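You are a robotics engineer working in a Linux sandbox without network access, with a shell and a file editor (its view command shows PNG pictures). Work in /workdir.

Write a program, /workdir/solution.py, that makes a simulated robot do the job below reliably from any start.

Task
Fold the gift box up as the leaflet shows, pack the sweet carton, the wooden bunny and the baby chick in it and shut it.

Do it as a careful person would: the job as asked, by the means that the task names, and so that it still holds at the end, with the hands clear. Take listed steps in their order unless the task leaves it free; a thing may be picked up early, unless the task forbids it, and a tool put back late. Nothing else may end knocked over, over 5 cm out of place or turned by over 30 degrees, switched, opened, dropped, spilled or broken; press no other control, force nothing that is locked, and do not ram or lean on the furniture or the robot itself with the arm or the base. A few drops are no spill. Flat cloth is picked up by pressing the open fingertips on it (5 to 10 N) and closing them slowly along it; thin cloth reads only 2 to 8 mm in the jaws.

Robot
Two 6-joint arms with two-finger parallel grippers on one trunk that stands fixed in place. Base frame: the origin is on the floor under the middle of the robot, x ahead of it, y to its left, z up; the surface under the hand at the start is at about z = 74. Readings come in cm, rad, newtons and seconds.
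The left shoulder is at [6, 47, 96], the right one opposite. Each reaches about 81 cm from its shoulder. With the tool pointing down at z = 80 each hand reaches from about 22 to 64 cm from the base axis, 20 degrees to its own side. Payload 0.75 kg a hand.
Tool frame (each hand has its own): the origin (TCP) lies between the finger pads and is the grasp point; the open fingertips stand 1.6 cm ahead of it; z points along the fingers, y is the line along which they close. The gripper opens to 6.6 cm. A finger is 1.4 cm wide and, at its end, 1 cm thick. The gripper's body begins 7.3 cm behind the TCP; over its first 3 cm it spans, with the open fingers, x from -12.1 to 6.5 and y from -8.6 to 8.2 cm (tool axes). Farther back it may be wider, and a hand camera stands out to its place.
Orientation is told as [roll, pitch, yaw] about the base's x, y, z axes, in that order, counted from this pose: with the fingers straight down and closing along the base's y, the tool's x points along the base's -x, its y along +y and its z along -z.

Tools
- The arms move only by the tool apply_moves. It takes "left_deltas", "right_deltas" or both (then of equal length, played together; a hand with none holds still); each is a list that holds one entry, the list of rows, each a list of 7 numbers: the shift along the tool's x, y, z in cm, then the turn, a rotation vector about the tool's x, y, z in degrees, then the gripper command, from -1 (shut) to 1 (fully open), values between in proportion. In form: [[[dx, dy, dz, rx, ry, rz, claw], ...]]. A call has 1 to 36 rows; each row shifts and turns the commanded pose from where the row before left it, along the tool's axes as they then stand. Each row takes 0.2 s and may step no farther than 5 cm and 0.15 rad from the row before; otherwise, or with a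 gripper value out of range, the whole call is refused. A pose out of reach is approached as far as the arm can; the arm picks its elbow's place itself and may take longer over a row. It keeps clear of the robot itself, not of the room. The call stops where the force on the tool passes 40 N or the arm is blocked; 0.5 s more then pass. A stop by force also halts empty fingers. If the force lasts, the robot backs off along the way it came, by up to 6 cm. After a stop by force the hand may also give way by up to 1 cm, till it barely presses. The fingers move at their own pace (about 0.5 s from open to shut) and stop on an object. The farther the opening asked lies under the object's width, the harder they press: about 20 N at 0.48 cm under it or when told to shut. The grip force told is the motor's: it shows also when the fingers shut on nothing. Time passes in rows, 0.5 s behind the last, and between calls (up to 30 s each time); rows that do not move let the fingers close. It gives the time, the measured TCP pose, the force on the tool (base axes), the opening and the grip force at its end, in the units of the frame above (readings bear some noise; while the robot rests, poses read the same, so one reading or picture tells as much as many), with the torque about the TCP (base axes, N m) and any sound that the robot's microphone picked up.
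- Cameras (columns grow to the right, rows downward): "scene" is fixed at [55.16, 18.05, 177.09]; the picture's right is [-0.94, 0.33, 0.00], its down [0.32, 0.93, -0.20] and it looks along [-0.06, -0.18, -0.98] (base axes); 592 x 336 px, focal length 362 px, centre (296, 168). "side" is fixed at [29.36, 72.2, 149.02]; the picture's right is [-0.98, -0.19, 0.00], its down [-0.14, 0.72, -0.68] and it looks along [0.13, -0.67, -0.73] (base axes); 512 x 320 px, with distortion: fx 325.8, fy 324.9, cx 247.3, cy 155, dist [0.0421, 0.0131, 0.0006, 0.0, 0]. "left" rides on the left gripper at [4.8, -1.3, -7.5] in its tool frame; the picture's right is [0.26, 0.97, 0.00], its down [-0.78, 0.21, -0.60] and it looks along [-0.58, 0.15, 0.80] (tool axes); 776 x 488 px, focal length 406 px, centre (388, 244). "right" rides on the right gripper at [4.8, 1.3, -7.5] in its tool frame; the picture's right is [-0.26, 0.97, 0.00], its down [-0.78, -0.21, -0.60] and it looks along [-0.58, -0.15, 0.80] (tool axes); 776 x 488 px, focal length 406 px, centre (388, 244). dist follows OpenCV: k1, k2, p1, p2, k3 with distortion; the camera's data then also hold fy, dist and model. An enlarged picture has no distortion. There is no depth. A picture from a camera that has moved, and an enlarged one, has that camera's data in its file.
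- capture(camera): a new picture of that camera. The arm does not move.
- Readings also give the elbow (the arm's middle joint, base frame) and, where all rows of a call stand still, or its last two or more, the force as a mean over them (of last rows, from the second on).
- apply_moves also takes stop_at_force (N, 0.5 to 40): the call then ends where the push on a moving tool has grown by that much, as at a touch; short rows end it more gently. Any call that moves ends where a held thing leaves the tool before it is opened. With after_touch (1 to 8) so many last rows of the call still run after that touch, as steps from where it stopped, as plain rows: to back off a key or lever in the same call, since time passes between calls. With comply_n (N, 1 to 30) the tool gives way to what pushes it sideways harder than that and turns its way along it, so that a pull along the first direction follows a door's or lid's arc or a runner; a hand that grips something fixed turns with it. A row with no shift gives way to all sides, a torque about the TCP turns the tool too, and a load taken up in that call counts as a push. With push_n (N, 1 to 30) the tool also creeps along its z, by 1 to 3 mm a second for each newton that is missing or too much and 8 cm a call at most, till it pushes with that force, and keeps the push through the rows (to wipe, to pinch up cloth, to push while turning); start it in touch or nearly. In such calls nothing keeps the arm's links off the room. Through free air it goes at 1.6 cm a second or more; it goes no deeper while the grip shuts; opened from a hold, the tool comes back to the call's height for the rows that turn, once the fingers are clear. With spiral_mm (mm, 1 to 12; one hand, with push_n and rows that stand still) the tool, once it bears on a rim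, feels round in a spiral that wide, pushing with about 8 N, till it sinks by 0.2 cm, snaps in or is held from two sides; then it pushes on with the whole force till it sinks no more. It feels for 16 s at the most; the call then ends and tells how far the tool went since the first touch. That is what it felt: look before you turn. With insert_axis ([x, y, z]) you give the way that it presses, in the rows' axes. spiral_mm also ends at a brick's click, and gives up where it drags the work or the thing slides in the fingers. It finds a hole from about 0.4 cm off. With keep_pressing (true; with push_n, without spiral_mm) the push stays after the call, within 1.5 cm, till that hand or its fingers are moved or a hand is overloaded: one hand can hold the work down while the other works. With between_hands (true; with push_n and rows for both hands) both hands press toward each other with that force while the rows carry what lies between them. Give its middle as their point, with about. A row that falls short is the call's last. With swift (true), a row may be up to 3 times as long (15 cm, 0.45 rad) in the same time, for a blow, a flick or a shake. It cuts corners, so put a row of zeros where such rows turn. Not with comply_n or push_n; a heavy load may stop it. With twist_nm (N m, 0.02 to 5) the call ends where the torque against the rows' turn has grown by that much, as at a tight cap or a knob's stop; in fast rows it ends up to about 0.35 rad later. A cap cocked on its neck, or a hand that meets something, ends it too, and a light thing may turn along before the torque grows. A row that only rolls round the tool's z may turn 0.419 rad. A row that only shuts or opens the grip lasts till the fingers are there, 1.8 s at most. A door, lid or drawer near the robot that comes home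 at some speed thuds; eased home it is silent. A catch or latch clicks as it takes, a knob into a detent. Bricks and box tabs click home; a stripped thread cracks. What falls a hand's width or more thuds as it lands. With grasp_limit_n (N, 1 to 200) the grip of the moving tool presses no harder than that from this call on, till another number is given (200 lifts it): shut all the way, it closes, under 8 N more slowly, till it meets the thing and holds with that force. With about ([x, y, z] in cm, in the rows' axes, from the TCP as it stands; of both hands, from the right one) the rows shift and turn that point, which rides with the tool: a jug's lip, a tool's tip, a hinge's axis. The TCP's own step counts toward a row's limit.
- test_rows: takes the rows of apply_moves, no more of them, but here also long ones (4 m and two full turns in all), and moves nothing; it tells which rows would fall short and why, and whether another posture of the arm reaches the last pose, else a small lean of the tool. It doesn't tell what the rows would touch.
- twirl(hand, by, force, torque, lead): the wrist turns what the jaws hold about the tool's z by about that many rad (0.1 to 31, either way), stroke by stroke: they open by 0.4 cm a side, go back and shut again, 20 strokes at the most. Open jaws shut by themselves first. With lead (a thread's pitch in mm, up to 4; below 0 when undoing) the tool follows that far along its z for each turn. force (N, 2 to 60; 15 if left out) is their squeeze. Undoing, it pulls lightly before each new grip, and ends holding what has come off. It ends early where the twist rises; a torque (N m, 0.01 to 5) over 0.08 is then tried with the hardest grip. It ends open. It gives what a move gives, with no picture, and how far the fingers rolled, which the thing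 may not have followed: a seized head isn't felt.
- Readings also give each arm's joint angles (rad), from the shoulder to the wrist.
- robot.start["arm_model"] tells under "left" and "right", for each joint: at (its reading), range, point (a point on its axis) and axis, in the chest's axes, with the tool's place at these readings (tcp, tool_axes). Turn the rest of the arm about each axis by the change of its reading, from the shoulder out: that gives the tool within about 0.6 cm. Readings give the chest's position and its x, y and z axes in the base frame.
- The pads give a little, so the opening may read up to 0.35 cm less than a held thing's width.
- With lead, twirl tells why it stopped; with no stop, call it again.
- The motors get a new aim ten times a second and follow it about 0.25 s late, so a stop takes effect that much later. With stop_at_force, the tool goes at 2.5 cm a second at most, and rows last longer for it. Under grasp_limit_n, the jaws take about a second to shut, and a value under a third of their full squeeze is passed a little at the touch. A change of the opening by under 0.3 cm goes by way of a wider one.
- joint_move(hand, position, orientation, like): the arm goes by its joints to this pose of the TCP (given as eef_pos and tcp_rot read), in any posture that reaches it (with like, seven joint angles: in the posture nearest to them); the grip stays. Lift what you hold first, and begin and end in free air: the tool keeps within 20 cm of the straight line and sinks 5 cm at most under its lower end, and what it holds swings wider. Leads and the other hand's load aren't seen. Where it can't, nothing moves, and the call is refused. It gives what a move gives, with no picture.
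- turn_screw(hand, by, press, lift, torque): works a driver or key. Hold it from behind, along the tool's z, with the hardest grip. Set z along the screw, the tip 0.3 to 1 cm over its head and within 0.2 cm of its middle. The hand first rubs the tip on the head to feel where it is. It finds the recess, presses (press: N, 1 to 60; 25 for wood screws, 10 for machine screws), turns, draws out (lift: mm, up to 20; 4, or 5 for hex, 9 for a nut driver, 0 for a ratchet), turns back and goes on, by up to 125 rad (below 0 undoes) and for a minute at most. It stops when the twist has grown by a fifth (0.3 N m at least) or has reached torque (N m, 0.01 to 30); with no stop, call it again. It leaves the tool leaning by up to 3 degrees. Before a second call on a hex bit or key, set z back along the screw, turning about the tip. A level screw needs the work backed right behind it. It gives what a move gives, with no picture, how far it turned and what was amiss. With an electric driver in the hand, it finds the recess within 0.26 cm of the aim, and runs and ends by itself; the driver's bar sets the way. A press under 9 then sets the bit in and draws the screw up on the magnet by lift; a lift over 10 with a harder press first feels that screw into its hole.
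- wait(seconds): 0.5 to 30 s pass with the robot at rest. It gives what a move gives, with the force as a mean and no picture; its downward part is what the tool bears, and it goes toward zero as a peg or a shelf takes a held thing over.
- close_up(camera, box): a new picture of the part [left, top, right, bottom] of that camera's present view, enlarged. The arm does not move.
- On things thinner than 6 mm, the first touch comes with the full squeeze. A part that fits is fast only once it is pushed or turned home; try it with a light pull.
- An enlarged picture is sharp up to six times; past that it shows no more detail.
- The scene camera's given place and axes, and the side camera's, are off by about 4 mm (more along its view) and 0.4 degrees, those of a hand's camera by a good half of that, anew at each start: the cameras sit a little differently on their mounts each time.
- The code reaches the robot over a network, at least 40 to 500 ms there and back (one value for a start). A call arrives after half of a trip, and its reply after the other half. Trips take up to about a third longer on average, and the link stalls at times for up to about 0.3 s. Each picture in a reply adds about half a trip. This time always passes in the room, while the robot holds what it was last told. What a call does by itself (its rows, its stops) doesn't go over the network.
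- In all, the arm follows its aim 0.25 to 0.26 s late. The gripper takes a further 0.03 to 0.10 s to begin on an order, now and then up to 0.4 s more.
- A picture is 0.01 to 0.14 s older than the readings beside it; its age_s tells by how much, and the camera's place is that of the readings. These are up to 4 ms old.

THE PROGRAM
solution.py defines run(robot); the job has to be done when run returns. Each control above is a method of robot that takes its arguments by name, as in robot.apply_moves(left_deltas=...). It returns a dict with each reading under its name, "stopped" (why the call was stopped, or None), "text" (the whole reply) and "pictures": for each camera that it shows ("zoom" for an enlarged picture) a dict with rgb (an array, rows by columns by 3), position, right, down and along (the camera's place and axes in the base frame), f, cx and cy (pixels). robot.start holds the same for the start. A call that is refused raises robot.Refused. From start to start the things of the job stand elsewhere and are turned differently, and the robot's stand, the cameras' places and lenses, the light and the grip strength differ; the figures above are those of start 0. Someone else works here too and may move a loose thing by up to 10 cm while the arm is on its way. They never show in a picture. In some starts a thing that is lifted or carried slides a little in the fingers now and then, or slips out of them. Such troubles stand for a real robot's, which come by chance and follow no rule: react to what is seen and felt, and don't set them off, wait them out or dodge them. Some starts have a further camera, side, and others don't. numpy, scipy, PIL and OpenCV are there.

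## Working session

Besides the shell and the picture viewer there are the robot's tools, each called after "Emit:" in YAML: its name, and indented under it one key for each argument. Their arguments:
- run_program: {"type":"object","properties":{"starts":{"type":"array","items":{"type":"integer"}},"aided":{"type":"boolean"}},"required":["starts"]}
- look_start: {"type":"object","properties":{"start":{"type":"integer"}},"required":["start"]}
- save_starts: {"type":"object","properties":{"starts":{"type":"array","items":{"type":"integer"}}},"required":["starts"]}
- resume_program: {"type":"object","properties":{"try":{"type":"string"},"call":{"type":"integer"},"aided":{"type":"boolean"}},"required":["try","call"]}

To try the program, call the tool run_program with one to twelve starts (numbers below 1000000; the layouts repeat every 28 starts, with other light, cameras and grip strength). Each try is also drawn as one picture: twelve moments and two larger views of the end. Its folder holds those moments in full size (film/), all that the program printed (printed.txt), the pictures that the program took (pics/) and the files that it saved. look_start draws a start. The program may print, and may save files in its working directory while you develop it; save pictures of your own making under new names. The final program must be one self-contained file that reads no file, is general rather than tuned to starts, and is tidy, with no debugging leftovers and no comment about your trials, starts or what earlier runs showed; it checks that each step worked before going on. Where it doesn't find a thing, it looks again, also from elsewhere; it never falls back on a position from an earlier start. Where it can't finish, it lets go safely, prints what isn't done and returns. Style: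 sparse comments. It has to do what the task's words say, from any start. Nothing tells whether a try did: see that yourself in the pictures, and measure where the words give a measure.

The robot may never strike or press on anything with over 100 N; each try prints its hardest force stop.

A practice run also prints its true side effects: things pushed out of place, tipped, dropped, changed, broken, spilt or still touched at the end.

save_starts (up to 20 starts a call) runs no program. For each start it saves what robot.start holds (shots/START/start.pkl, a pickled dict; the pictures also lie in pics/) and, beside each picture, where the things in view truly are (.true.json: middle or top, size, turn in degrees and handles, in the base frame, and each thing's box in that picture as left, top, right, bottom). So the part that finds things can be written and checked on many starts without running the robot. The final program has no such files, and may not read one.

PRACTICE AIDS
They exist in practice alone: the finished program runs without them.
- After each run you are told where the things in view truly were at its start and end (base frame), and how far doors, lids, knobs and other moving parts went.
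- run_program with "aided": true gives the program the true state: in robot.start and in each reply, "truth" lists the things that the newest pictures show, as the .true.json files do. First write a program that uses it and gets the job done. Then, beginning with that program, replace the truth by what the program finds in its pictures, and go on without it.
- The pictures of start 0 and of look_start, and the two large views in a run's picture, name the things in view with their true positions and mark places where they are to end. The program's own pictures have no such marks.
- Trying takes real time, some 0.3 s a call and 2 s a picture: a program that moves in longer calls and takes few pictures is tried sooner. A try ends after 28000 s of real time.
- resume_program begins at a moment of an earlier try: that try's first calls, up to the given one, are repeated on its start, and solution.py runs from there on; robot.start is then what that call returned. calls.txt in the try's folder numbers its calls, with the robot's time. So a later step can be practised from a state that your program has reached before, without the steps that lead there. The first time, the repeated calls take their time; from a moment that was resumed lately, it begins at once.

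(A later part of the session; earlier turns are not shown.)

```bash
cd /workdir && cat m_room.py m_motion.py m_plan.py
```

```text
from m_box import *

# ---------------------------------------------------------------- clearance
PLATFORM_EDGE, PLATFORM_TOP = 17.0, 83.0


def gap_of(grip):
    return 3.3 * (grip + 1)


def grip_of(gap):
    return gap / 3.3 - 1


@cache
def hand_blocks(grip, loaded=False):
    """The gripper's half y > 0 as blocks in the frame of its fingertips: middles and half sizes. The first four are a finger."""
    g = gap_of(grip) / 2
    spans = [(-w, w, g, g + t, near, far) for w, t, near, far in [(0.7, 1.0, 0, 2.5), (1.5, 1.6, 2.5, 4.5), (2.6, 2.5, 4.5, 7), (3.0, 2.5, 7, 9)]]
    spans += [(-3, 3, -8.6, 8.6, 8.9, 12), (3, 6.5, -3, 3, 8.5, 11.5), (-12.3, -3, -2.8, 2.8, 10.5, 16), (-3.2, 3.2, -3.5, 3.5, 12, 24)]
    spans += [(-3.3, 3.3, -g, g, -0.5, 1.5)] * loaded
    spans = np.array(spans, np.float32).reshape(-1, 3, 2) * np.float32([[1], [1], [-1]])
    return spans.mean(2), np.abs(spans[:, :, 1] - spans[:, :, 0]) / 2


@cache
def hand_points(grip):
    points = []
    for middle, half in zip(*hand_blocks(grip)):
        grid = np.stack(np.meshgrid(*[np.linspace(-1, 1, 2 + int(h)) for h in half]), -1).reshape(-1, 3)
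        points.append(middle + grid[np.abs(grid).max(1) == 1] * half)
    points = np.concatenate(points)
    points = points[points[:, 1] >= 0]
    return np.r_[points, points * [1, -1, 1]]


def panel_points():
    x, y = (a.ravel() for a in np.meshgrid(np.arange(-10.5, 28, 1.5), np.arange(-21, 22, 1.5)))
    label = label_at(x, y)
    return np.r_[label[label >= 0], EDGE_PANEL[::2]], np.r_[np.c_[x, y, 0 * x][label >= 0], EDGE_AT[::2]]


SPOT_PANEL, SPOT_AT = panel_points()


def box_cloud(box, touched=()):
    """Points on the card, each with the first block of the hand that has to keep off it."""
    first = np.where(np.isin(SPOT_PANEL, [INDEX[name] for name in touched]), 3, 0)
    return np.c_[np.einsum("nij,nj->ni", box.R[SPOT_PANEL], SPOT_AT) + box.t[SPOT_PANEL], first].astype(np.float32)


def arm_cloud(arm, p, R, grip):
    elbow, wrist = arm.posture(p, R)[2], p - arm.hand * R[:, 2]
    ring = 3.2 * np.array([(np.cos(a), np.sin(a), 0) for a in np.arange(8) * np.pi / 4]) @ tool_axes(wrist - elbow, Z + 0.01 * X).T
    points = np.r_[hand_points(grip) @ R.T + p, (np.linspace(elbow, wrist, 12)[:, None] + ring).reshape(-1, 3)]
    return np.c_[points, np.zeros(len(points))].astype(np.float32)


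def off_platform(p, R, grip):
    out = hand_points(grip) @ R.T + p - [PLATFORM_EDGE, 0, PLATFORM_TOP]
    return np.maximum(out[:, 0], out[:, 2]).min()


def leeway(arm, p, R, grip, force=(0, 0, 0)):
    """How readily the robot takes the command for this pose, which it keeps off its platform by its own readings; on the scale of a clearance."""
    q = arm.posture(p, R)[0] - arm.offset
    return 2 * off_platform(*arm.fk(q - (arm.slack(q, force)[1] if np.any(force) else 0)), grip) - 0.4


def clearance(arm, p, R, grip, cloud, elbow, loaded=False):
    """How near the hand and the forearm come to these points and the platform, and the hand behind its tips to the table."""
    middle, half = hand_blocks(grip, loaded)
    local = np.float32(R.T) @ cloud[:, :3].T - np.float32(R.T @ p)[:, None]
    x, y, z = local
    close = x * x + y * y + (z + 11) ** 2 < 280
    d = np.abs(np.array([x[close], np.abs(y[close]), z[close]]) - middle[:, :, None]) - half[:, :, None]
    d = np.sqrt((np.maximum(d, 0) ** 2).sum(1)) + np.minimum(d.max(1), 0)
    near = d[np.arange(len(d))[:, None] >= cloud[close, 3]].min(initial=5.0)
    low = p + (middle * [1, 0, 1]) @ R.T - (half + middle * Y) @ np.abs(R.T)
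    near = min(near, low[1:, 2].min() - TABLE)
    if (np.maximum(low[:, 0] - PLATFORM_EDGE, low[:, 2] - PLATFORM_TOP) < 2.5).any():
        near = min(near, off_platform(p, R, grip), leeway(arm, p, R, grip))
    link = np.float32(R.T @ (elbow - p) + arm.hand * Z)
    z = z + np.float32(arm.hand)
    t = np.clip((x * link[0] + y * link[1] + z * link[2]) / (link @ link), 0, 1)
    return float(min(near, np.sqrt(((x - t * link[0]) ** 2 + (y - t * link[1]) ** 2 + (z - t * link[2]) ** 2).min(initial=1e4)) - 4.0))
from m_room import *
from m_vision import *

# ---------------------------------------------------------------- motion
OTHER = {"left": "right", "right": "left"}
SIDE = {"left": 1, "right": -1}


def way(p=None, R=None, grip=None, push=(0, 0, 0), speed=None):
    """A waypoint: the fingertips' place, the tool's axes, the grip, the force that the tool is to exert, and cm/s."""
    return p, R, grip, np.asarray(push, float), speed


def ease(arm, q, miss):
    """How far a posture is from the joints' limits, a stretched elbow and a straight wrist, on the scale of a clearance."""
    inside = np.minimum(q - arm.limits[:, 0], arm.limits[:, 1] - q).min()
    return min(8 * inside - 1.2, 40 * inside - 2.5, 8 * (q[2] - 0.35), 10 * abs(q[4]) - 2) - 2 * miss


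class Motion:
    def __init__(self, robot):
        self.robot = robot
        self.arms = {h: Arm(h, robot.start) for h in HANDS}
        self.reply = robot.start
        self.box = None
        self.carrying = False
        self.trail = {h: [] for h in HANDS}
        self.clicks = 0
        self.things = np.zeros((0, 4), np.float32)

    def call(self, name, **args):
        r = self.reply = getattr(self.robot, name)(**args)
        if "left_eef_pos" in r:
            for arm in self.arms.values():
                arm.read(r)
        self.clicks += r["text"].count("click")
        return r

    def steps(self, arm, points, start=None):
        """Cuts waypoints into one step (true joint angles, grip, force) for each row."""
        q, grip, push = start or (arm.q_goal + arm.offset, arm.grip, arm.push)
        a = (*arm.fk(q), grip, push, 15)
        out = []
        for w in points:
            b = [old if new is None else new for old, new in zip(a, way(*w))]
            v = rotvec(b[1] @ a[1].T)
            n = max(1, int(np.ceil(max(np.linalg.norm(b[0] - a[0]) / (0.2 * b[4]), np.linalg.norm(v) / 0.1, np.linalg.norm(b[3] - a[3]) / 9) - 1e-3)))
            for t in np.arange(1, n + 1) / n:
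                q, miss = arm.ik(a[0] + (b[0] - a[0]) * t, rot(v * t) @ a[1], q)
                if miss > 0.05:
                    raise Failed(f"the {arm.name} hand can't reach {np.round(b[0], 1)}")
                out.append((q, a[2] + (b[2] - a[2]) * t, a[3] + (b[3] - a[3]) * t))
            a = b
        return out

    def rows(self, arm, steps):
        rows, states = [], []
        q0, (p0, R0), lead, jaws = arm.q_goal, arm.sent, arm.lead, arm.grip
        for q, grip, push in steps:
            q = q - arm.offset
            lag, sag = arm.slack(q, push)
            lead = np.clip(lead + 5 * (q - q0), -lag, lag)
            p, R = arm.fk(q + lead - sag)
            shift, v = R0.T @ (p - TIP * R[:, 2] - p0) + TIP * Z, rotvec(R0.T @ R)
            shift, v = shift / max(1, np.linalg.norm(shift) / 4.95), v / max(1, np.linalg.norm(v) / 0.148)
            R = R0 @ rot(v)
            p = p0 + R0 @ (shift - TIP * Z) + TIP * R[:, 2]
            if abs(grip - jaws) > 0.1 or abs(grip) > 0.999:
                jaws = float(np.clip(grip, -1, 1))
            rows.append([*map(float, shift), *map(float, np.degrees(v)), jaws])
            q0, p0, R0 = q, p, R
            states.append((q, lead, (p, R), jaws, push))
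        return rows, states

    def play(self, plans, **args):
        """Runs steps, the same number for each hand. Card that springs from a finger does not end the move."""
        while n := min(36, *map(len, plans.values())):
            held = {h: (arm.q_goal + arm.offset, arm.grip, arm.push) for h, arm in self.arms.items() if arm.push.any()}
            parts = {h: self.rows(self.arms[h], steps[:n]) for h, steps in plans.items()}
            r = self.call("apply_moves", **{h + "_deltas": [rows] for h, (rows, _) in parts.items()}, **args)
            if row := re.search(r"row (\d+)", r["stopped"] or ""):
                n = min(n, max(int(row[1]), 1))
            for h, (_, states) in parts.items():
                arm = self.arms[h]
                arm.q_goal, arm.lead, arm.sent, arm.grip, arm.push = states[n - 1]
                self.trail[h] += plans[h][:n]
            short = [h for h in plans if f"{h} hand out of reach" in r["text"]]
            for h in HANDS if r["stopped"] else short:
                self.arms[h].reset()
            if short:
                raise Failed(f"the {short[0]} hand fell short")
            if r["stopped"] and (self.carrying or "left the tool" not in r["stopped"]):
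                raise Failed(r["stopped"])
            plans = {h: steps[n - bool(r["stopped"]):] for h, steps in plans.items()}
            if r["stopped"]:
                plans = {h: [step] * min(map(len, plans.values())) for h, step in held.items()} | plans

    def move(self, h, *points, **args):
        self.play({h: self.steps(self.arms[h], points)}, **args)

    def press(self, h, force):
        """Corrects the push of a hand that is in touch by what it reads."""
        arm = self.arms[h]
        self.move(h, way(push=arm.push + force + arm.force))

    def wait(self, seconds):
        self.call("wait", seconds=seconds)

    def back_out(self, h):
        """Takes a hand back along the way that it has come since it left free air."""
        trail = [(q, grip, np.zeros(3)) for q, grip, _ in self.trail[h][::-1]]
        for skipped in (0, 4, 12, max(len(trail) - 1, 0)):
            with suppress(Failed):
                self.play({h: trail[skipped:] + trail[-1:] * 2}, grasp_limit_n=200)
                break
        self.trail[h] = []

    def obstacles(self, h):
        other = self.arms[OTHER[h]]
        return np.concatenate([self.things, arm_cloud(other, *other.goal, other.grip)] + ([box_cloud(self.box)] if self.box else []))

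    def swing(self, arm, q0, q1, grip):
        """Steps from one posture to another, by the joints."""
        t = np.linspace(0, 1, 30)
        poses = [arm.fk(q0 + (q1 - q0) * s) for s in t]
        cost = np.cumsum([0] + [max(np.linalg.norm(b[0] - a[0]) / 4.0, np.linalg.norm(rotvec(b[1] @ a[1].T)) / 0.12, np.abs(q1 - q0).max() / 29 / 0.2)
                                for a, b in zip(poses, poses[1:])]) + 1e-6 * t
        marks = np.r_[np.linspace(0, cost[-1], 2 + int(cost[-1]))[1:-1], np.maximum(cost[-1] - np.array([0.35, 0.08]), cost[-1] * 0.6), cost[-1]]
        return [(q0 + (q1 - q0) * s, grip, np.zeros(3)) for s in np.interp(np.sort(marks), cost, t)]

    def route(self, h, p, R, grip, load=0):
        """Steps through free air to that pose, by the first of some detours that keeps clear of everything."""
        arm = self.arms[h]
        cloud = self.obstacles(h)
        q0, (q1, miss) = arm.q_goal + arm.offset, arm.ik(p, R, arm.posture(p, R)[0])
        if miss > 0.02:
            raise Failed(f"the {h} hand can't reach {np.round(p, 1)}")

        def room_at(q):
            tip, axes, P, _ = arm.chain(q)
            return min(clearance(arm, tip, axes, grip_of(load) if load else grip, cloud, P[2], load > 0), tip[2] - TABLE), tip

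        ends = [(q0, *arm.fk(q0)), (q1, p, R)]
        room = [min(room_at(q)[0], 2.0) - 0.1 for q, _, _ in ends]
        rng = np.random.default_rng(0)
        # a detour leads from either end back along the tool, to the hand's own side, up and toward the robot
        detours = [(0, 0, 0, 0), (0, 0, 6, 0), (6, 0, 0, 0), (5, 0, 8, 0), (10, 0, 0, 0), (0, 10, 6, 0), (3, 12, 5, 4), (5, 0, 16, 0), (6, 14, 12, 0), (6, 22, 16, 0)]
        detours = [np.array([d, d]) for d in detours]
        best = (-np.inf, None, None)
        for i in range(70):
            detour = detours[i] if i < len(detours) else best[2] + rng.normal(size=(2, 4)) * [3, 6, 4, 3] * (rng.random((2, 4)) < 0.5)
            vias = [arm.ik(e - back * A[:, 2] + [-near, SIDE[h] * aside, up], A, q)[0] for (q, e, A), (back, aside, up, near) in zip(ends, detour) if i]
            path = [q0, *vias, q1]
            legs = [self.swing(arm, a, b, grip) for a, b in zip(path, path[1:])]
            steps = [s for leg in legs[:-1] for s in leg[:-3] + leg[-1:]] + legs[-1]
            margin = np.inf
            for q, _, _ in steps:
                near, tip = room_at(q)
                need = min(2.0, *(r + 0.25 * np.linalg.norm(tip - e[1]) for r, e in zip(room, ends)))
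                margin = min(margin, near - need)
                if margin < best[0]:
                    break
            if margin > best[0]:
                best = (margin, steps, detour)
            if best[0] > -0.02 * i:
                break
        if best[0] < -1.2:
            raise Failed(f"the {h} hand has no free way to {np.round(p, 1)}")
        return best[1]

    def travel(self, h, p, R, grip=None, load=0):
        arm = self.arms[h]
        grip = arm.grip if grip is None else grip
        if grip < arm.grip:
            self.play({h: [(arm.q_goal + arm.offset, grip, np.zeros(3))]})
        steps = self.route(h, p, R, arm.grip, load)
        steps[-3:] = [(q, grip, push) for q, _, push in steps[-3:]]
        self.trail[h] = []
        self.play({h: steps})
        self.trail[h] = steps[-1:]
        arm.learn()

    def settle(self, h, within=0.15):
        arm = self.arms[h]
        for _ in range(3):
            if np.linalg.norm(arm.pose[0] - arm.goal[0]) < within:
                break
            q, arm.q_goal = arm.q_goal + arm.offset, arm.q.copy()
            self.play({h: [(q, arm.grip, np.zeros(3))]})
            arm.learn()
from m_cal import *

# ---------------------------------------------------------------- choosing stances


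def polar(angle):
    return np.cos(np.radians(angle)), np.sin(np.radians(angle))


def bear(R, n, gap=0.0):
    """How far the fingertips reach from their middle in that direction."""
    return 0.7 * abs(R[:, 0] @ n) + (1.0 + gap / 2) * abs(R[:, 1] @ n)


class Options:
    """A family of ways to do something: plan(*numbers) for numbers around the seeds."""

    def __init__(self, plan, seeds, spread):
        self.plan, self.seeds, self.spread = plan, np.array(seeds, float), np.array(spread, float)


class Hold(Options):
    """Ways to hold the box while the other hand works: by a pinch or a touch, and with a force downward. The hold is taken at a shift of entry."""

    def __init__(self, kind, plan, seeds, spread, force, pinch=False, entry=0):
        super().__init__(plan, seeds, spread)
        self.kind, self.force, self.pinch, self.entry = kind, force, pinch, entry


class Step(Options):
    """Ways for a hand to do a piece of work: act(*numbers) does it and gives the creases that it has worked on, with their likely folds."""

    def __init__(self, h, plan, seeds, spread, act, hold=None):
        super().__init__(plan, seeds, spread)
        self.h, self.act, self.hold = h, act, hold


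class Planner(Eyes):
    attempt = 1

    def at(self, h, x, y, z):
        """A place by the box, with y toward that hand's side and z from the table."""
        return self.box.point([x, SIDE[h] * y, z - CARD / 2])

    def along(self, h, x, y, z):
        return self.box.vector([x, SIDE[h] * y, z])

    def stance(self, h, ahead, out, camera):
        """Tool axes that lean toward the lid and to the hand's own side, its camera turned inward from the lid; degrees."""
        z = -unit(self.along(h, np.tan(np.radians(ahead)), np.tan(np.radians(out)), 1))
        c, s = polar(camera)
        return tool_axes(z, cross(self.along(h, c, -s, 0), z))

    def rooms(self, h, stages, held, clouds):
        """The room that the hand has at each stage, and the other hand where it holds the box meanwhile.

        A stage is a waypoint, the box as it then stands and the panels that the fingers may touch."""
        def cloud(box, touched):
            key = (box.state.tobytes(), touched)
            if key not in clouds:
                clouds[key] = np.r_[self.things, box_cloud(box, touched)]
            return clouds[key]

        arm, other = self.arms[h], self.arms[OTHER[h]]
        rest = (*other.goal, other.grip)
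        if held:
            rest, borne = held[0][:3], held[1]
            q, miss, bent = other.posture(*rest[:2])
            yield min(ease(other, q, miss), leeway(other, *held[0][:4]))
        beside, before = arm_cloud(other, *rest), None
        for stage in stages:
            if stage is None:
                before = None
                continue
            point, box, touched = stage
            q, miss, elbow = arm.posture(*point[:2])
            yield ease(arm, q, miss) if before is None or np.abs(q - before).max() < 2.5 else -2
            yield clearance(arm, *point[:3], np.r_[cloud(box, touched), beside], elbow)
            before = q
            if held:
                yield clearance(other, *rest, cloud(box, borne), bent)

    def choose(self, work, hold=None, tries=250):
        """The room that the best numbers found for a step and for the other hand's hold leave, and these numbers."""
        h, n, clouds, rng = work.h, len(work.spread), {}, np.random.default_rng(self.attempt)
        seeds = [np.r_[a, b] for a in work.seeds for b in (hold.seeds if hold else [[]])]
        spread = np.r_[work.spread, hold.spread if hold else []]

        def worth(option, floor=-np.inf):
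            total = 0.0
            for room in self.rooms(h, work.plan(*option[:n]), hold and hold.plan(*option[n:]), clouds):
                total -= max(1.2 - room, 0) ** 2
                if total < floor:
                    break
            return total

        best = (-np.inf,)
        for score, k in sorted(((worth(seed), k) for k, seed in enumerate(seeds)), reverse=True)[:3]:
            step = np.zeros(len(spread))
            for i in range(tries):
                if score + 0.03 * step @ step > -0.15:
                    break
                trial = step + rng.normal(size=len(step)) * (rng.random(len(step)) < 3 / len(step)) * (0.8, 0.25)[i % 2]
                cost = 0.03 * trial @ trial
                if (value := worth(seeds[k] + trial * spread, score + cost) - cost) > score:
                    step, score = trial, value
            if score > best[0]:
                best = (score, seeds[k] + step * spread)
            if best[0] > -1:
                break
        option = best[1]
        room = min(self.rooms(h, work.plan(*option[:n]), hold and hold.plan(*option[n:]), clouds))
        return room, option[:n], option[n:]
```

```bash
cd /workdir && sed -n 1,270p m_task.py
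```

```text
from m_plan import *

# ---------------------------------------------------------------- folding
PRELOADS = (3.6, 4.4, 3.0)
# each gift's way into the box, as y there and height over its final place; the bunny shoves the carton aside to make room
WAYS_IN = {"carton": [(-3.8, 1.5), (-3.8, 0)], "bunny": [(1.3, 1.5), (1.3, 0.3), (-0.45, 0.3), (0, 0.3), (0, 0)], "chick": [(4.5, 1.4), (3.95, 0.2), (3.95, 0)]}


def rim_stance(p, inward, edge, tilt, lean, camera):
    """The pose with the lowest corner of the shut fingers' back at p, facing an edge of the card.

    The tool tilts along the edge and leans away from the card; its camera looks along the edge (1) or against it (-1)."""
    R = tool_axes(-Z, cross(camera * edge, -Z))
    R = turn(cross(inward, Z), lean) @ turn(cross(Z, edge), tilt) @ R
    return p - R[:, 1] * np.sign(R[:, 1] @ inward) - 0.7 * R[:, 0] * np.sign(R[:, 0] @ edge), R


def side_wall(h):
    return tuple(f"{h} {part}" for part in ("outer", "top", "inner", "front ear", "back ear"))


class Folder(Planner):
    def __init__(self, robot):
        super().__init__(robot)
        self.bent = {}

    def pressing(self, kind, g, seeds, spread, force, grip=-1, limit=6.5):
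        """Ways to press the blank on the table: a place and a stance."""
        def plan(x, y, *stance):
            R = self.stance(g, *stance)
            return way(self.at(g, x, min(y, limit), CARD) + Z * bear(R, Z, gap_of(grip)), R, grip, -force * Z), ("floor", *side_wall(g)[:3])
        return Hold(kind, plan, seeds, spread, force)

    def on_floor(self, g):
        """Ways to press the floor with both open fingertips, so that the blank can't turn."""
        def plan(x, y, heading, lean):
            R = turn(Z, -SIDE[g] * heading) @ self.stance(g, -lean, 0, 0)
            return way(self.at(g, x, min(y, 6.5), CARD) + Z * bear(R, Z), R, 1, -20 * Z), ("floor", "front", *side_wall(g)[:3])
        return Hold("floor", plan, [(-1, 2, 55, 35), (-1, 5, 70, 47), (0, 2, 20, 30)], (1.5, 2, 12, 8), 20)

    def on_flap(self, g):
        return self.pressing("flap", g, [(0, 18.5, 0, 17, -90), (0, 18.5, 0, 35, 90)], (0, 0.5, 0, 8, 0), 18, 1, 19.5)

    def on_front(self, g):
        """Ways to pinch the standing front wall."""
        def plan(y, out, camera):
            R = self.stance(g, 0, out, camera)
            return way(self.box.folded({"front": 91}).point([-WIDE - 3.6, SIDE[g] * min(y, 5.5), 0], "front"), R, grip_of(3)), ("front",)
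        now, upright = (box.point([-WIDE - 4.8, 0, 0], "front") for box in (self.box, self.box.folded({"front": 91})))
        return Hold("front", plan, [(2.8, 35, -90), (4, 30, 90), (1.4, 33, -90)], (1, 7, 0), 7, pinch=True, entry=now - upright)

    def on_tuck(self, g):
        """Ways to pinch the standing tuck flap."""
        def plan(out, aside, camera):
            c, s = polar(out)
            R = tool_axes(self.box.vector([-c, -SIDE[g] * s, 0], "tuck"), self.box.vector([0, 0, -SIDE[g] * camera], "tuck"))
            return way(self.box.point([TUCK_AT + 2.0, SIDE[g] * aside, 0], "tuck"), R, 0), ("tuck", "lid")
        return Hold("tuck", plan, [(35, 4, 1), (55, 5, 1), (55, 5, -1)], (12, 0.5, 0), 2, pinch=True)

    def behind(self, g):
        """Ways to set a finger behind the box, so that it can't slide away."""
        def plan(y, height, *stance):
            R, n = self.stance(g, *stance), -self.box.vector(Z, "back")
            return way(self.box.point([WIDE + height, SIDE[g] * y, 0], "back") + n * (0.1 + bear(R, n)), R, -1), ("back", "lid")
        return Hold("behind", plan, [(3, 3.5, 45, 65, camera) for camera in (0, 90, 180)], (1, 0.5, 8, 6, 30), 0)

    def catch_edge(self, h, p, R, inward, more=0.0):
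        """Sets the shut fingertips on the table and slides them to p, against an edge. Gives how far from p it was felt, and the force on it."""
        arm, preload = self.arms[h], PRELOADS[(self.attempt - 1) % len(PRELOADS)] + more
        self.travel(h, p - 1.1 * inward + Z, R, -1)
        self.settle(h)
        self.move(h, way(p - 1.1 * inward, speed=3), way(push=-4 * Z))
        level = p + (arm.pose[0] - p) * Z
        self.move(h, way(level, push=preload * inward - 4 * Z, speed=2), *[way(push=preload * inward - f * Z) for f in (3, 2.5)])
        for down in (1.5, 0.5, -0.5):  # rubber that sticks on the table slides once it presses less
            if (arm.pose[0] - p) @ inward > -0.45:
                break
            self.move(h, way(push=preload * inward - down * Z))
        error = level - p + np.interp((arm.pose[0] - p) @ inward, (-1.1, -0.4, 0, 0.6), (-0.7, 0, 0, 0.6)) * inward
        self.move(h, way(p + error, push=preload * inward - 1.5 * Z))
        return error, preload

    def lift_back(self, h):
        """Raises back wall, lid and tuck flap as one, by the flap's side edge."""
        inward, ahead = self.along(h, 0, -1, 0), self.box.vector(X)

        def pose(a, tilt):
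            c, s = polar(a)
            ce, se = polar(a + min(a / 4, 3))
            R = turn(self.box.vector([ce, 0, se]), -SIDE[h] * np.interp(a, (0, 2, 10, 20, 36), (-4, 9, 14, 16, 35))) @ self.stance(h, -tilt, 0, 0)
            return self.at(h, WIDE + 17.7 * c, 7.84, 17.7 * s) - R[:, 1] * np.sign(R[:, 1] @ inward) + 0.7 * R[:, 0] * np.sign(R[:, 0] @ ahead), R

        def plan(tilt):
            return [(way(*pose(a, tilt), -1), self.box.folded({"back": b, "lid": b / 4}), ("tuck", "lid")) for a, b in ((0, 0), (3, 2), (20, 17), (44, 38))]

        def act(tilt):
            # a first short lift leaves the edge off the table, where the fingers get a safe hold of it
            for top, seconds in ((20, 2), (44, 6))[bool(self.box["back"] > 3):]:
                error, preload = self.catch_edge(h, *pose(0, tilt), inward, 0.8 * (top < 40))
                arc = [way(pose(a, tilt)[0] + error, pose(a, tilt)[1], push=preload * inward, speed=12) for a in (0.5, 1.2, 2, 3, 6, 10, 15, 20, 25, 30, 35, 40, 44) if a <= top]
                self.move(h, *arc)
                self.wait(seconds)
                self.move(h, *arc[-2:-5:-1], way(), way(arc[-4][0] - 2.5 * inward))
            return {"back": 18, "lid": 4}
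        return Step(h, plan, [(14,)], (4,), act, self.on_floor(OTHER[h]))

    def bend_back(self, h, angle):
        """Hooks the shut fingers behind the tuck flap and bends the back wall over."""
        now = self.box["back"]
        start = max(now - 14, 5)
        deep, rest = 7.84 - min(2.84, 17.8 * np.radians(now - start) * 0.8), max(0.6 * angle - 14, start)

        def pose(a, y, *option):
            c, s = polar(a)
            stance = (np.interp(a, (start, angle), ends) for ends in zip(option[:3], option[3:]))
            return self.at(h, WIDE + 17.8 * c + 0.9 * s, y, 17.8 * s - 0.9 * c), self.stance(h, *stance)

        def plan(*option):
            return [(way(*pose(start, y, *option), -1), self.box, touched) for y, touched in ((10.5, ()), (deep, ("tuck", "lid")))] + \
                   [(way(*pose(a + 6, 5, *option), -1), self.box.folded({"back": a, "lid": 9}), ("tuck", "lid")) for a in np.linspace(now + 10, angle, 5)]

        def act(*option):
            self.travel(h, *pose(start, 10.5, *option), -1)
            self.move(h, way(*pose(start, deep, *option), speed=8), *[way(*pose(a, 5, *option), speed=12) for a in np.linspace(start, angle + 6, 14)[1:]])
            self.wait(8 if angle > 100 else 5)
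            self.bent["back"] = angle
            self.move(h, *[way(*pose(a, 5, *option), speed=12) for a in np.linspace(angle, rest, 8)], way(*pose(rest, 11, *option)))
            return {"back": 0.58 * angle, "lid": 5}
        if now < 40:
            return Step(h, plan, [(0, 48, 90, 0, 48, 90)], (8, 2, 15, 8, 6, 20), act, self.on_flap(OTHER[h]))
        return Step(h, plan, [(0, 40, 60, 0, 20, 30), (0, 40, 0, 0, 25, 0)], (8, 4, 25, 8, 8, 25), act, self.on_flap(OTHER[h]))

    def carry(self, h, place):
        """Moves the box by its standing tuck flap."""
        boxes = [self.box.placed(at) for at in np.linspace(self.box.state[:3], place, 7)]

        def pose(box, out, aside, back=0.0):
            c, s = polar(out)
            R = tool_axes(box.vector([-c, -SIDE[h] * s, 0], "tuck"), box.vector([0, 0, -SIDE[h]], "tuck"))
            return box.point([TUCK_AT + 1.0, SIDE[h] * aside, 0], "tuck") - back * R[:, 2], R

        def plan(*option):
            return [(way(*pose(box, *option), 0), box, ("tuck", "lid")) for box in boxes[::3]]

        def act(*option):
            path = [pose(box, *option) for box in boxes]
            self.travel(h, *pose(self.box, *option, 7), 1)
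            self.confirm()
            self.move(h, way(*path[0], speed=8), way(grip=-1), way(), way(), way())
            self.carrying = True
            self.move(h, *[way(p + 3 * Z, R, speed=6) for p, R in path], way(), way())
            self.carrying, self.box = False, boxes[-1]
            self.move(h, way(*path[-1], speed=4), way(), way(grip=1), way(), way(), way(*pose(self.box, *option, 7), speed=8))
            return {}
        return Step(h, plan, [(30, 4), (55, 5)], (12, 0.5), act)

    def lift_front(self, h):
        """Raises the front wall by its edge."""
        forward, edge = self.box.vector(X), self.along(h, 0, 1, 0)

        def pose(a, aside, tilt, camera):
            c, s = polar(a)
            r = np.interp(a, (30, 62), (5.98, 4.8))
            return rim_stance(self.at(h, -WIDE - r * c - 0.1 * s, aside, r * s), forward, edge, tilt, np.interp(a, (0, 6, 17), (-4, 10, 16)), camera)

        def plan(*option):
            return [(way(*pose(a, *option), -1), self.box.folded({"front": a}), ("front",)) for a in (0, 6, 17, 50, 95)]

        def act(*option):
            def arc(*angles):
                error, preload = self.catch_edge(h, *pose(0, *option), forward)
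                self.move(h, *[way(pose(a, *option)[0] + error, pose(a, *option)[1], push=np.interp(a, (45, 72), (preload, 0)) * forward, speed=8) for a in angles])
            # a first short lift leaves the edge off the table, where the fingers get a safe hold of it
            arc(2, 4, 6, 11, 17, 24)
            self.wait(2)
            self.move(h, way(), way(pose(0, *option)[0] - 0.8 * forward + 1.5 * Z, pose(0, *option)[1]))
            arc(2, 4, 6, 11, 17, 25, *np.linspace(33, 100, 11))
            self.wait(5)
            self.move(h, way(self.at(h, -9, option[0], 5.2), speed=8), way(self.at(h, -9.5, option[0], 7)))
            return {"front": 50}
        hold = self.pressing("far floor", OTHER[h], [(2, 3, -22, 30, 182)], (0.7, 0.5, 7, 7, 20), 18)
        return Step(h, plan, [(3.5, 11, 1), (3.5, 11, -1)], (0.4, 3, 0), act, hold)

    def bend(self, h, name, spot, angle, seeds, spread, hold):
        """Pushes a panel over at a spot on its back and keeps it there a while, so that it springs back to stand square."""
        now = self.box[name]

        def pose(a, *option):
            R = self.stance(h, *(np.interp(a, (45, 148), ends) for ends in zip(option[:3], option[-3:])))
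            box = self.box.folded({name: a})
            n = -box.vector(Z, name)
            overhang = 1.2 * np.clip(R[:, 2] @ n, 0, 0.6)  # the panel's free edge then rides on the finger's flank
            return box.point([spot[0], SIDE[h] * spot[1], 0], name) + n * (0.1 + overhang + bear(R, n)), R

        def plan(*option):
            return [(way(*pose(now - 22, *option), -1), self.box, ())] + [(way(*pose(a, *option), -1), self.box.folded({name: a}), (name,)) for a in np.linspace(now, angle, 7)]

        def act(*option):
            self.travel(h, *pose(now - 22, *option), -1)
            self.move(h, *[way(*pose(a, *option), speed=6) for a in np.linspace(now - 22, angle, 18)[1:]])
            self.wait(8)
            self.bent[name] = angle
            self.move(h, *[way(*pose(a, *option), speed=8) for a in np.linspace(angle, 67, 7)[1:]])
            return {name: 0.59 * angle}
        return Step(h, plan, seeds, spread, act, hold)

    def bend_front(self, h, angle):
        return self.bend(h, "front", (-WIDE - 4.8, 2.2), angle, [(-22, 12, 90)], (6, 8, 20), self.on_flap(OTHER[h]))

    def fold_ear(self, h, wall, angle):
        x, seeds = (8.3, [(3, 45, 82, -24, 59, 70)]) if wall == "back" else (-8.3, [(-15, 8, 135, -7, 9, 185), (-18, 38, 40, -12, 62, 76)])
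        return self.bend(h, f"{h} {wall} ear", (x, EAR_AT + 3.9), angle, seeds, (10, 10, 30) * 2, self.on_front(OTHER[h]))

    def fold_wing(self, h, angle):
        seeds = [(4, 68, 150, -50, 69, 182), (5, 60, 85, -45, 59, -80)]
        return self.bend(h, f"{h} wing", (16.8, WING_AT + 4.1), angle, seeds, (10, 8, 30) * 2, self.on_tuck(OTHER[h]))

    def square_back(self, h):
        """Pulls the back wall upright by its ear."""
        name = f"{h} back ear"
        boxes = [self.box.folded({"back": a, name: 90}) for a in (self.box["back"], 90)]

        def pose(box, tilt, camera, back=0):
            R = self.stance(h, 90 - box["back"] - tilt, 0, camera)
            return box.point([8.4, SIDE[h] * (EAR_AT + 3.6), 0], name) - back * R[:, 2], R

        def plan(*option):
            return [(way(*pose(box, *option), grip_of(2)), box, (name, f"{h} front ear")) for box in boxes]

        def act(*option):
            self.travel(h, *pose(boxes[0], *option, 5), grip_of(3))
            self.move(h, way(*pose(boxes[0], *option), speed=6), *[way(grip=-1)] * 4)
            self.move(h, way(*pose(boxes[1], *option), push=-4 * Z, speed=2), *[way(push=-4 * Z)] * 15)
            self.move(h, way(), *[way(grip=grip_of(3))] * 3, way(*pose(boxes[1], *option, 5), speed=8))
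            return {"back": 85, name: 90}
        return Step(h, plan, [(45, 0), (38, 180)], (6, 0), act, self.on_front(OTHER[h]))

    def rolled(self, h, outer, over):
        top = min(0.7 * over, 90)
        return self.box.folded({f"{h} outer": outer, f"{h} top": top, f"{h} inner": over - top})

    def lift_side(self, h):
        """Bends a side flap's free end up by its edge."""
        inward, edge = self.along(h, 0, -1, 0), -self.box.vector(X)

        def pose(a, x, tilt):
            c, s = polar(a)
            return rim_stance(self.at(h, x, 15.4 + 5.98 * c, 5.98 * s), inward, edge, np.interp(a, (2, 20), (7, tilt)), np.interp(a, (0, 9, 33), (-4, 10, 25)), -1)

        def plan(*option):
            return [(way(*pose(a, *option), -1), self.rolled(h, 0, a), (f"{h} inner",)) for a in (0, 20, 33, 62)]

        def act(*option):
            error, preload = self.catch_edge(h, *pose(0, *option), inward)
            self.move(h, *[way(pose(a, *option)[0] + error + np.interp(a, (0, 14), (0, 0.4)) * inward, pose(a, *option)[1], push=-preload * self.along(h, 0, *polar(a)), speed=8)
                           for a in (2, 5, 9, 19, 33, 48, 62)])
            self.wait(4)
            self.move(h, way(*pose(45, *option), speed=8), way(pose(30, *option)[0] - 3 * inward))
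            return {f"{h} top": 5, f"{h} inner": 23}
        return Step(h, plan, [(0, 0)], (0.4, 5), act, self.on_front(OTHER[h]))

    def leaning(self, h, lean, tilt, camera):
        """Tool axes that close across a side wall, and the way out of the box along their closing line."""
        inward = self.along(h, 0, -1, 0)
        R = turn(cross(inward, Z), lean) @ self.stance(h, -tilt, 0, camera)
        return R, -R[:, 1] * np.sign(R[:, 1] @ inward)

    def on_side(self, h, box, lean, reach, x, tilt, camera=0):
        """The pose with the shut fingers on the back of a side's inner wall, that far from its crease."""
        R, out = self.leaning(h, lean, tilt, camera)
```

```bash
cd /workdir && sed -n 270,500p m_task.py
```

```text
        R, out = self.leaning(h, lean, tilt, camera)
        n = -box.vector(Z, f"{h} inner")
        under = (5.8 - reach) * np.tan(np.radians(np.clip(90 - lean - box[f"{h} outer"] - box.over(h), 0, 35)))
        return box.point([x, SIDE[h] * (INNER_AT + reach), 0], f"{h} inner") + n * (0.1 + under + bear(R, n, -1)) + 0.5 * out, R, -1

    def raise_side(self, h):
        """Gets under a side wall's lifted end and pushes the wall up against the ears."""
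        inward, over = self.along(h, 0, -1, 0), self.box.over(h)
        boxes = [self.rolled(h, *a) for a in ((10, over + 28), (24, max(over + 28, 54)), (44, 63), (66, 68), (89, 80), (62, 62), (40, 36))]

        def entry(x, tilt, late):
            R, out = self.leaning(h, 28, tilt, 0)
            edges = [self.rolled(h, 0, over + a).point([x, SIDE[h] * 21.4, 0], f"{h} inner") for a in (0, 10, 22)]
            under = R[:, 2] * min(edges[0][2] - TABLE - 0.65, 1.6) / -R[2, 2] + out + 0.3 * inward
            return [way(edges[0] + under - 1.8 * inward, R, -1)] + [way(edge + under, speed=4) for edge in edges]

        def course(x, tilt, late):
            return [way(*self.on_side(h, box, lean, reach, x, np.interp(box[f"{h} outer"], (0, 90), (tilt, late))), speed=6)
                    for box, lean, reach in zip(boxes, (28, 26, 22, 20, 20, 20, 22), (3.6, 3, 2.8, 2.6, 2.6, 2.6, 2.6))]

        def plan(*option):
            return [(point, box, side_wall(h)) for point, box in zip(entry(*option)[:1] + course(*option), [self.box] + boxes)]

        def act(*option):
            self.travel(h, *entry(*option)[0][:3])
            self.move(h, *entry(*option), *course(*option)[:5], *[way()] * 15)
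            self.move(h, *course(*option)[5:])
            return {f"{h} outer": 48, f"{h} top": 10, f"{h} inner": 28}
        return Step(h, plan, [(0, 0, 28)], (0.4, 5, 4), act, self.on_front(OTHER[h]))

    def crease_side(self, h):
        """Pushes a raised side wall against the ears and presses the narrow strip on its top flat."""
        arm, inward = self.arms[h], self.along(h, 0, -1, 0)
        outer, top, inner = (self.box[name] for name in side_wall(h)[:3])
        boxes = [self.box.folded(dict(zip(side_wall(h), folds))) for folds in [(a, top, inner) for a in np.linspace(outer, 91, 4)] + [(90, 20, 70)]]

        def path(x, tilt, late, camera):
            poses = [self.on_side(h, box, lean, 0.4, x, np.interp(box[f"{h} outer"], (50, 90), (tilt, late)), camera) for box, lean in zip(boxes, (16, 14, 11, 8, 0))]
            return [(poses[0][0] - 2 * inward, *poses[0][1:])] + poses

        def plan(*option):
            return [(way(*pose), box, side_wall(h)) for pose, box in zip(path(*option), [self.box] + boxes)]

        def act(*option):
            poses = path(*option)
            self.travel(h, *poses[0])
            self.settle(h)
            self.move(h, *[way(*pose, speed=4) for pose in poses[1:-1]])
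            self.move(h, way(*poses[-1], push=inward - 2 * Z, speed=2), way(push=2 * inward - 8 * Z), way(push=3 * inward - 14 * Z))
            start = arm.pose[0]
            for force in (6, 8, 10, 11):
                self.press(h, force * inward - 23 * Z)
                if arm.pose[0][2] < start[2] - 0.3 or (arm.pose[0] - start) @ inward > 1:
                    break
            self.wait(3)
            self.move(h, way(push=2 * inward - 8 * Z), way(), way(poses[-1][0] - 1.5 * inward + 1.5 * Z, speed=4), way(poses[-1][0] - 5 * inward + 4 * Z))
            return {f"{h} outer": 50, f"{h} top": 45, f"{h} inner": 45}
        return Step(h, plan, [(0, 15, 22, 180), (0.8, 16, 38, 0)], (0.4, 6, 3, 0), act, self.on_front(OTHER[h]))

    def roll_side(self, h):
        """Takes a creased side wall between the fingers, rolls it over the ears and draws its tabs into their slots."""
        arm, inward, outer = self.arms[h], self.along(h, 0, -1, 0), self.box[f"{h} outer"]
        boxes = [self.rolled(h, *a) for a in [(a, 110) for a in np.linspace(outer, 90, 3)] + [(90, a) for a in (122, 143, 162, 180)]]

        def path(x, first, tilt, late):
            first = max(first, 22)
            wide = np.interp(first, (22, 42), (5.2, 3))
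            # the tool's lean, its opening and its depth below the ridge
            course = [(first, wide, 0.9), (first / 2 + 9, wide / 2 + 1.5, 0.9), (17, 3, 0.9), (8, 2.6, 1.3), (2, 2.2, 2), (0, 1.5, 2.5), (0, 0.7, 2.5)]
            poses = []
            for box, (lean, gap, deep) in zip(boxes, course):
                R, out = self.leaning(h, lean, np.interp(lean, (4, 22), (late, tilt)), 180)
                aside = 0.1 + deep * np.tan(np.radians(max(lean + box[f"{h} outer"] - 90, 0))) - gap / 2
                poses.append((box.point([x, SIDE[h] * TOP_AT, 0], f"{h} outer") - deep * self.along(h, 0, *polar(90 - lean)) + aside * out, R, grip_of(gap)))
            return [(poses[0][0] - 2 * inward + 2.5 * Z, *poses[0][1:])] + poses

        def plan(*option):
            return [(way(*pose), box, side_wall(h)) for pose, box in zip(path(*option), [self.box] + boxes)]

        def act(*option):
            poses = path(*option)
            p, R, _ = poses[-1]
            self.travel(h, *poses[0])
            self.settle(h)
            self.move(h, *[way(*pose, speed=4) for pose in poses[1:4]])
            for pose in poses[4:-1]:
                self.move(h, way(*pose, speed=2), way())
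                if arm.pose[0][2] > pose[0][2] + 1.3:
                    raise Failed("the side wall does not go between the fingers")
            for lift in (0.3, 0.7, 1.2):
                self.move(h, way(p + lift * Z, R, -1, speed=1), *[way()] * 5, grasp_limit_n=10)
                if arm.gap < 0.8:
                    break
            if 0.3 < arm.gap < 1.3:
                self.move(h, way(), way(), way(p - 0.9 * Z, push=-6 * Z, speed=2), way(push=-6 * Z), grasp_limit_n=3)
            self.move(h, way(grip=grip_of(2.5), push=-3 * Z), way(), way(p - 4.5 * R[:, 2], speed=8), grasp_limit_n=200)
            return {f"{h} outer": 90, f"{h} top": 88, f"{h} inner": 92}
        return Step(h, plan, [(-0.6, 26, 6, 18), (0.8, 30, 40, 26)], (0.3, 3, 6, 4), act, self.on_front(OTHER[h]))

    def click_side(self, h):
        """Presses a rolled wall down till its tabs click."""
        def pose(x, *stance):
            R = self.stance(h, *stance)
            return self.at(h, x, 8.85, HIGH + 0.3) + Z * bear(R, Z), R

        def plan(*option):
            return [(way(*pose(*option), -1), self.box, side_wall(h)[:3])]

        def act(*option):
            p, R = pose(*option)
            self.travel(h, p + 1.5 * Z, R, -1)
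            self.move(h, way(p, speed=3), way(push=-6 * Z), way(push=-14 * Z), *[way(push=-23 * Z)] * 3)
            self.move(h, way(), way(p + 3 * Z, speed=8))
            return {f"{h} outer": 90, f"{h} top": 90, f"{h} inner": 90}
        return Step(h, plan, [(0, -14, 4, 180), (0, -33, 4, 0)], (0.3, 6, 2, 8), act, self.on_front(OTHER[h]))

    def pack(self, h, gift):
        arm, wide = self.arms[h], grip_of(gift.width + 1.5)

        def poses(ahead, out, flip, pick_ahead, pick_out):
            R = turn(Z, gift.heading + flip - self.box.state[2]) @ self.stance(h, ahead + pick_ahead, out + pick_out, 180)
            S = self.stance(h, ahead, out, 180)
            height, x = 0.25 + bear(R, Z, gift.width + 1.5), 0.5 - 0.6 * polar(flip)[0] * (gift.name == "bunny")
            course = [self.box.point([x, y, 0.1 + max(height, 0.15 + bear(S, Z, gift.width)) + up]) for y, up in WAYS_IN[gift.name]]
            return gift.foot + height * Z, R, [course[0] + 7 * Z] + course, S

        def plan(*option):
            p, R, course, S = poses(*option)
            return [(way(p + up * Z, R, wide), self.box, ()) for up in (0, 8)] + [None] + \
                   [(way(goal, S, grip_of(gift.width)), self.box, ("floor",)) for goal in (course[0], course[1], course[-1])]

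        def set_down(R, course):
            self.travel(h, course[0], R, load=gift.width)
            self.settle(h)
            self.move(h, way(course[1], speed=8))
            if abs(arm.gap - gift.width) > 1.3 or arm.pose[0][2] > course[1][2] + 0.9:
                raise Failed(f"the {gift.name} did not get down")
            self.move(h, *[way(p, speed=3) for p in course[2:]], way())
            self.carrying = False
            self.move(h, way(grip=grip_of(arm.gap + 0.78)), way(), way(), way(course[-1] + 1.2 * Z, speed=3), way(course[1] + 2 * Z), way(course[0], speed=8), grasp_limit_n=200)

        def act(*option):
            p, R, course, S = poses(*option)
            self.travel(h, p + 5.5 * Z, R, wide)
            self.settle(h)
            self.confirm()
            p = p + self.aim(h, gift)
            self.move(h, way(p + 4 * Z, speed=6), way(p), way(), way(grip=-1), *[way()] * 5, grasp_limit_n=14)
            if abs(arm.gap - gift.width) > 1.3:
                raise Failed(f"the {gift.name} is not in the fingers")
            self.carrying = True
            try:
                self.move(h, way(p + 8 * Z, speed=10))
                set_down(S, course)
            except Failed:
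                if self.carrying and arm.gap > 1.5:
                    self.back_out(h)
                    set_down(R, [p + 8 * Z, p + 1.5 * Z, p])
                raise
            self.note({gift.name: Gift(gift.name, [*course[-1][:2], TABLE + CARD], self.box.state[2] - option[2])})
            return {}
        seeds = [(-18, 0, flip, 0, 0) for flip in (0, 180) + (90, 270) * (gift.name == "chick")]
        return Step(h, plan, seeds, (2, 0.7, 0, 2.5, 0.7 if gift.name == "chick" else 1.6), act)

    def fold_tuck(self, h, angle):
        """Pinches the tuck flap from the side and turns it about its crease."""
        now, left = self.box["tuck"], self.box.folded({"tuck": 0.6 * angle})

        def bent(a):
            return self.box.folded({"tuck": a, "lid": self.box["lid"] + min((a - now) / 2, 9)})

        def pose(box, slant, camera, back=0.0):
            c, s = polar(slant)
            R = tool_axes(box.vector([-s, -SIDE[h] * c, 0], "tuck"), box.vector([0, 0, camera], "tuck"))
            return box.point([TUCK_AT + 2.8, SIDE[h] * 5.8, 0], "tuck") - back * R[:, 2], R

        def plan(*option):
            boxes = [bent(a) for a in np.linspace(now, angle, 5)]
            return [(way(*pose(self.box, *option, 5), 0), self.box, ("tuck",))] + [(way(*pose(box, *option), -0.9), box, ("tuck", f"{h} wing")) for box in boxes]

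        def act(*option):
            self.travel(h, *pose(self.box, *option, 5), 0.3)
            self.move(h, way(*pose(self.box, *option), speed=6), *[way(grip=-1)] * 4)
            self.move(h, *[way(*pose(bent(a), *option), speed=5) for a in np.linspace(now, angle, 12)[1:]])
            self.wait(7)
            self.move(h, way(*pose(bent(0.8 * angle), *option), speed=5), way(*pose(left, *option)), *[way(grip=-0.4)] * 3, way(*pose(left, *option, 6), speed=8))
            return {"tuck": 0.59 * angle}
        return Step(h, plan, [(17, 1), (17, -1)], (10, 0), act, self.behind(OTHER[h]))

    def shut_lid(self, h):
        """Brings the lid down with a finger on the tuck flap, which it bends in, and then with the other one on the lid."""
        back, tuck, total = self.box["back"], self.box["tuck"], self.box["back"] + self.box["lid"]
        course = [(total, tuck - 25), (total, tuck)] + [(total + 14, tuck + 16)] * bool(total < 125) + [c for c in [(122, 98), (138, 112)] if c[0] > total + 18]
        course = (course + [(max(total, 148), 113), (157, 111)]) * bool(total < 157)
        boxes, ends = ([self.box.folded({"lid": a - back, "tuck": t}) for a, t in part] for part in (course, ((167, 100), (180, 90))))

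        def path(y, out, first, last, camera):
            def axes(a):
                R = self.stance(h, np.interp(a, (100, 150), (first, last)), out, camera)
                return R, R[:, 1] * np.sign(R[:, 1] @ self.box.vector(X))
            poses = []
            for box, (a, _) in zip(boxes, course):
                (R, rear), n = axes(a), -box.vector(Z, "tuck")
                p = box.point([TUCK_AT + 2.7, SIDE[h] * y, 0], "tuck") + n * (0.1 + 0.7 * abs(R[:, 0] @ n) + max(n @ rear, 0))
                poses.append((p + 2.25 * rear, R, grip_of(4.5)))
            R, rear = axes(180)
            lid = [(box.point([TUCK_AT - 4.2, SIDE[h] * y, 0], "lid") + Z * (0.1 + 0.7 * abs(R[2, 0])) - 3.2 * rear, R, grip_of(6.4)) for box in ends]
            return (poses or [(lid[0][0] + 4 * Z, *lid[0][1:])]) + lid

        def plan(*option):
            return [(way(*pose), box, ("tuck", "lid")) for pose, box in zip(path(*option), [self.box] + boxes[1:] + ends)]

        def act(*option):
            poses = path(*option)
            self.travel(h, *poses[0])
            for pose in poses[1:]:
                self.move(h, way(*pose, speed=4))
            self.move(h, way(push=-6 * Z))
            if self.arms[h].pose[0][2] < poses[-1][0][2] + 0.6:
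                self.wait(10)
            self.move(h, way(poses[-1][0] + 5 * Z, speed=5))
            return {"lid": 178 - back, "tuck": 90}
        return Step(h, plan, [(0, 25, 0, -12, 90), (0, 25, 0, -12, -90)], (1, 8, 8, 4, 0), act, self.behind(OTHER[h]))
```

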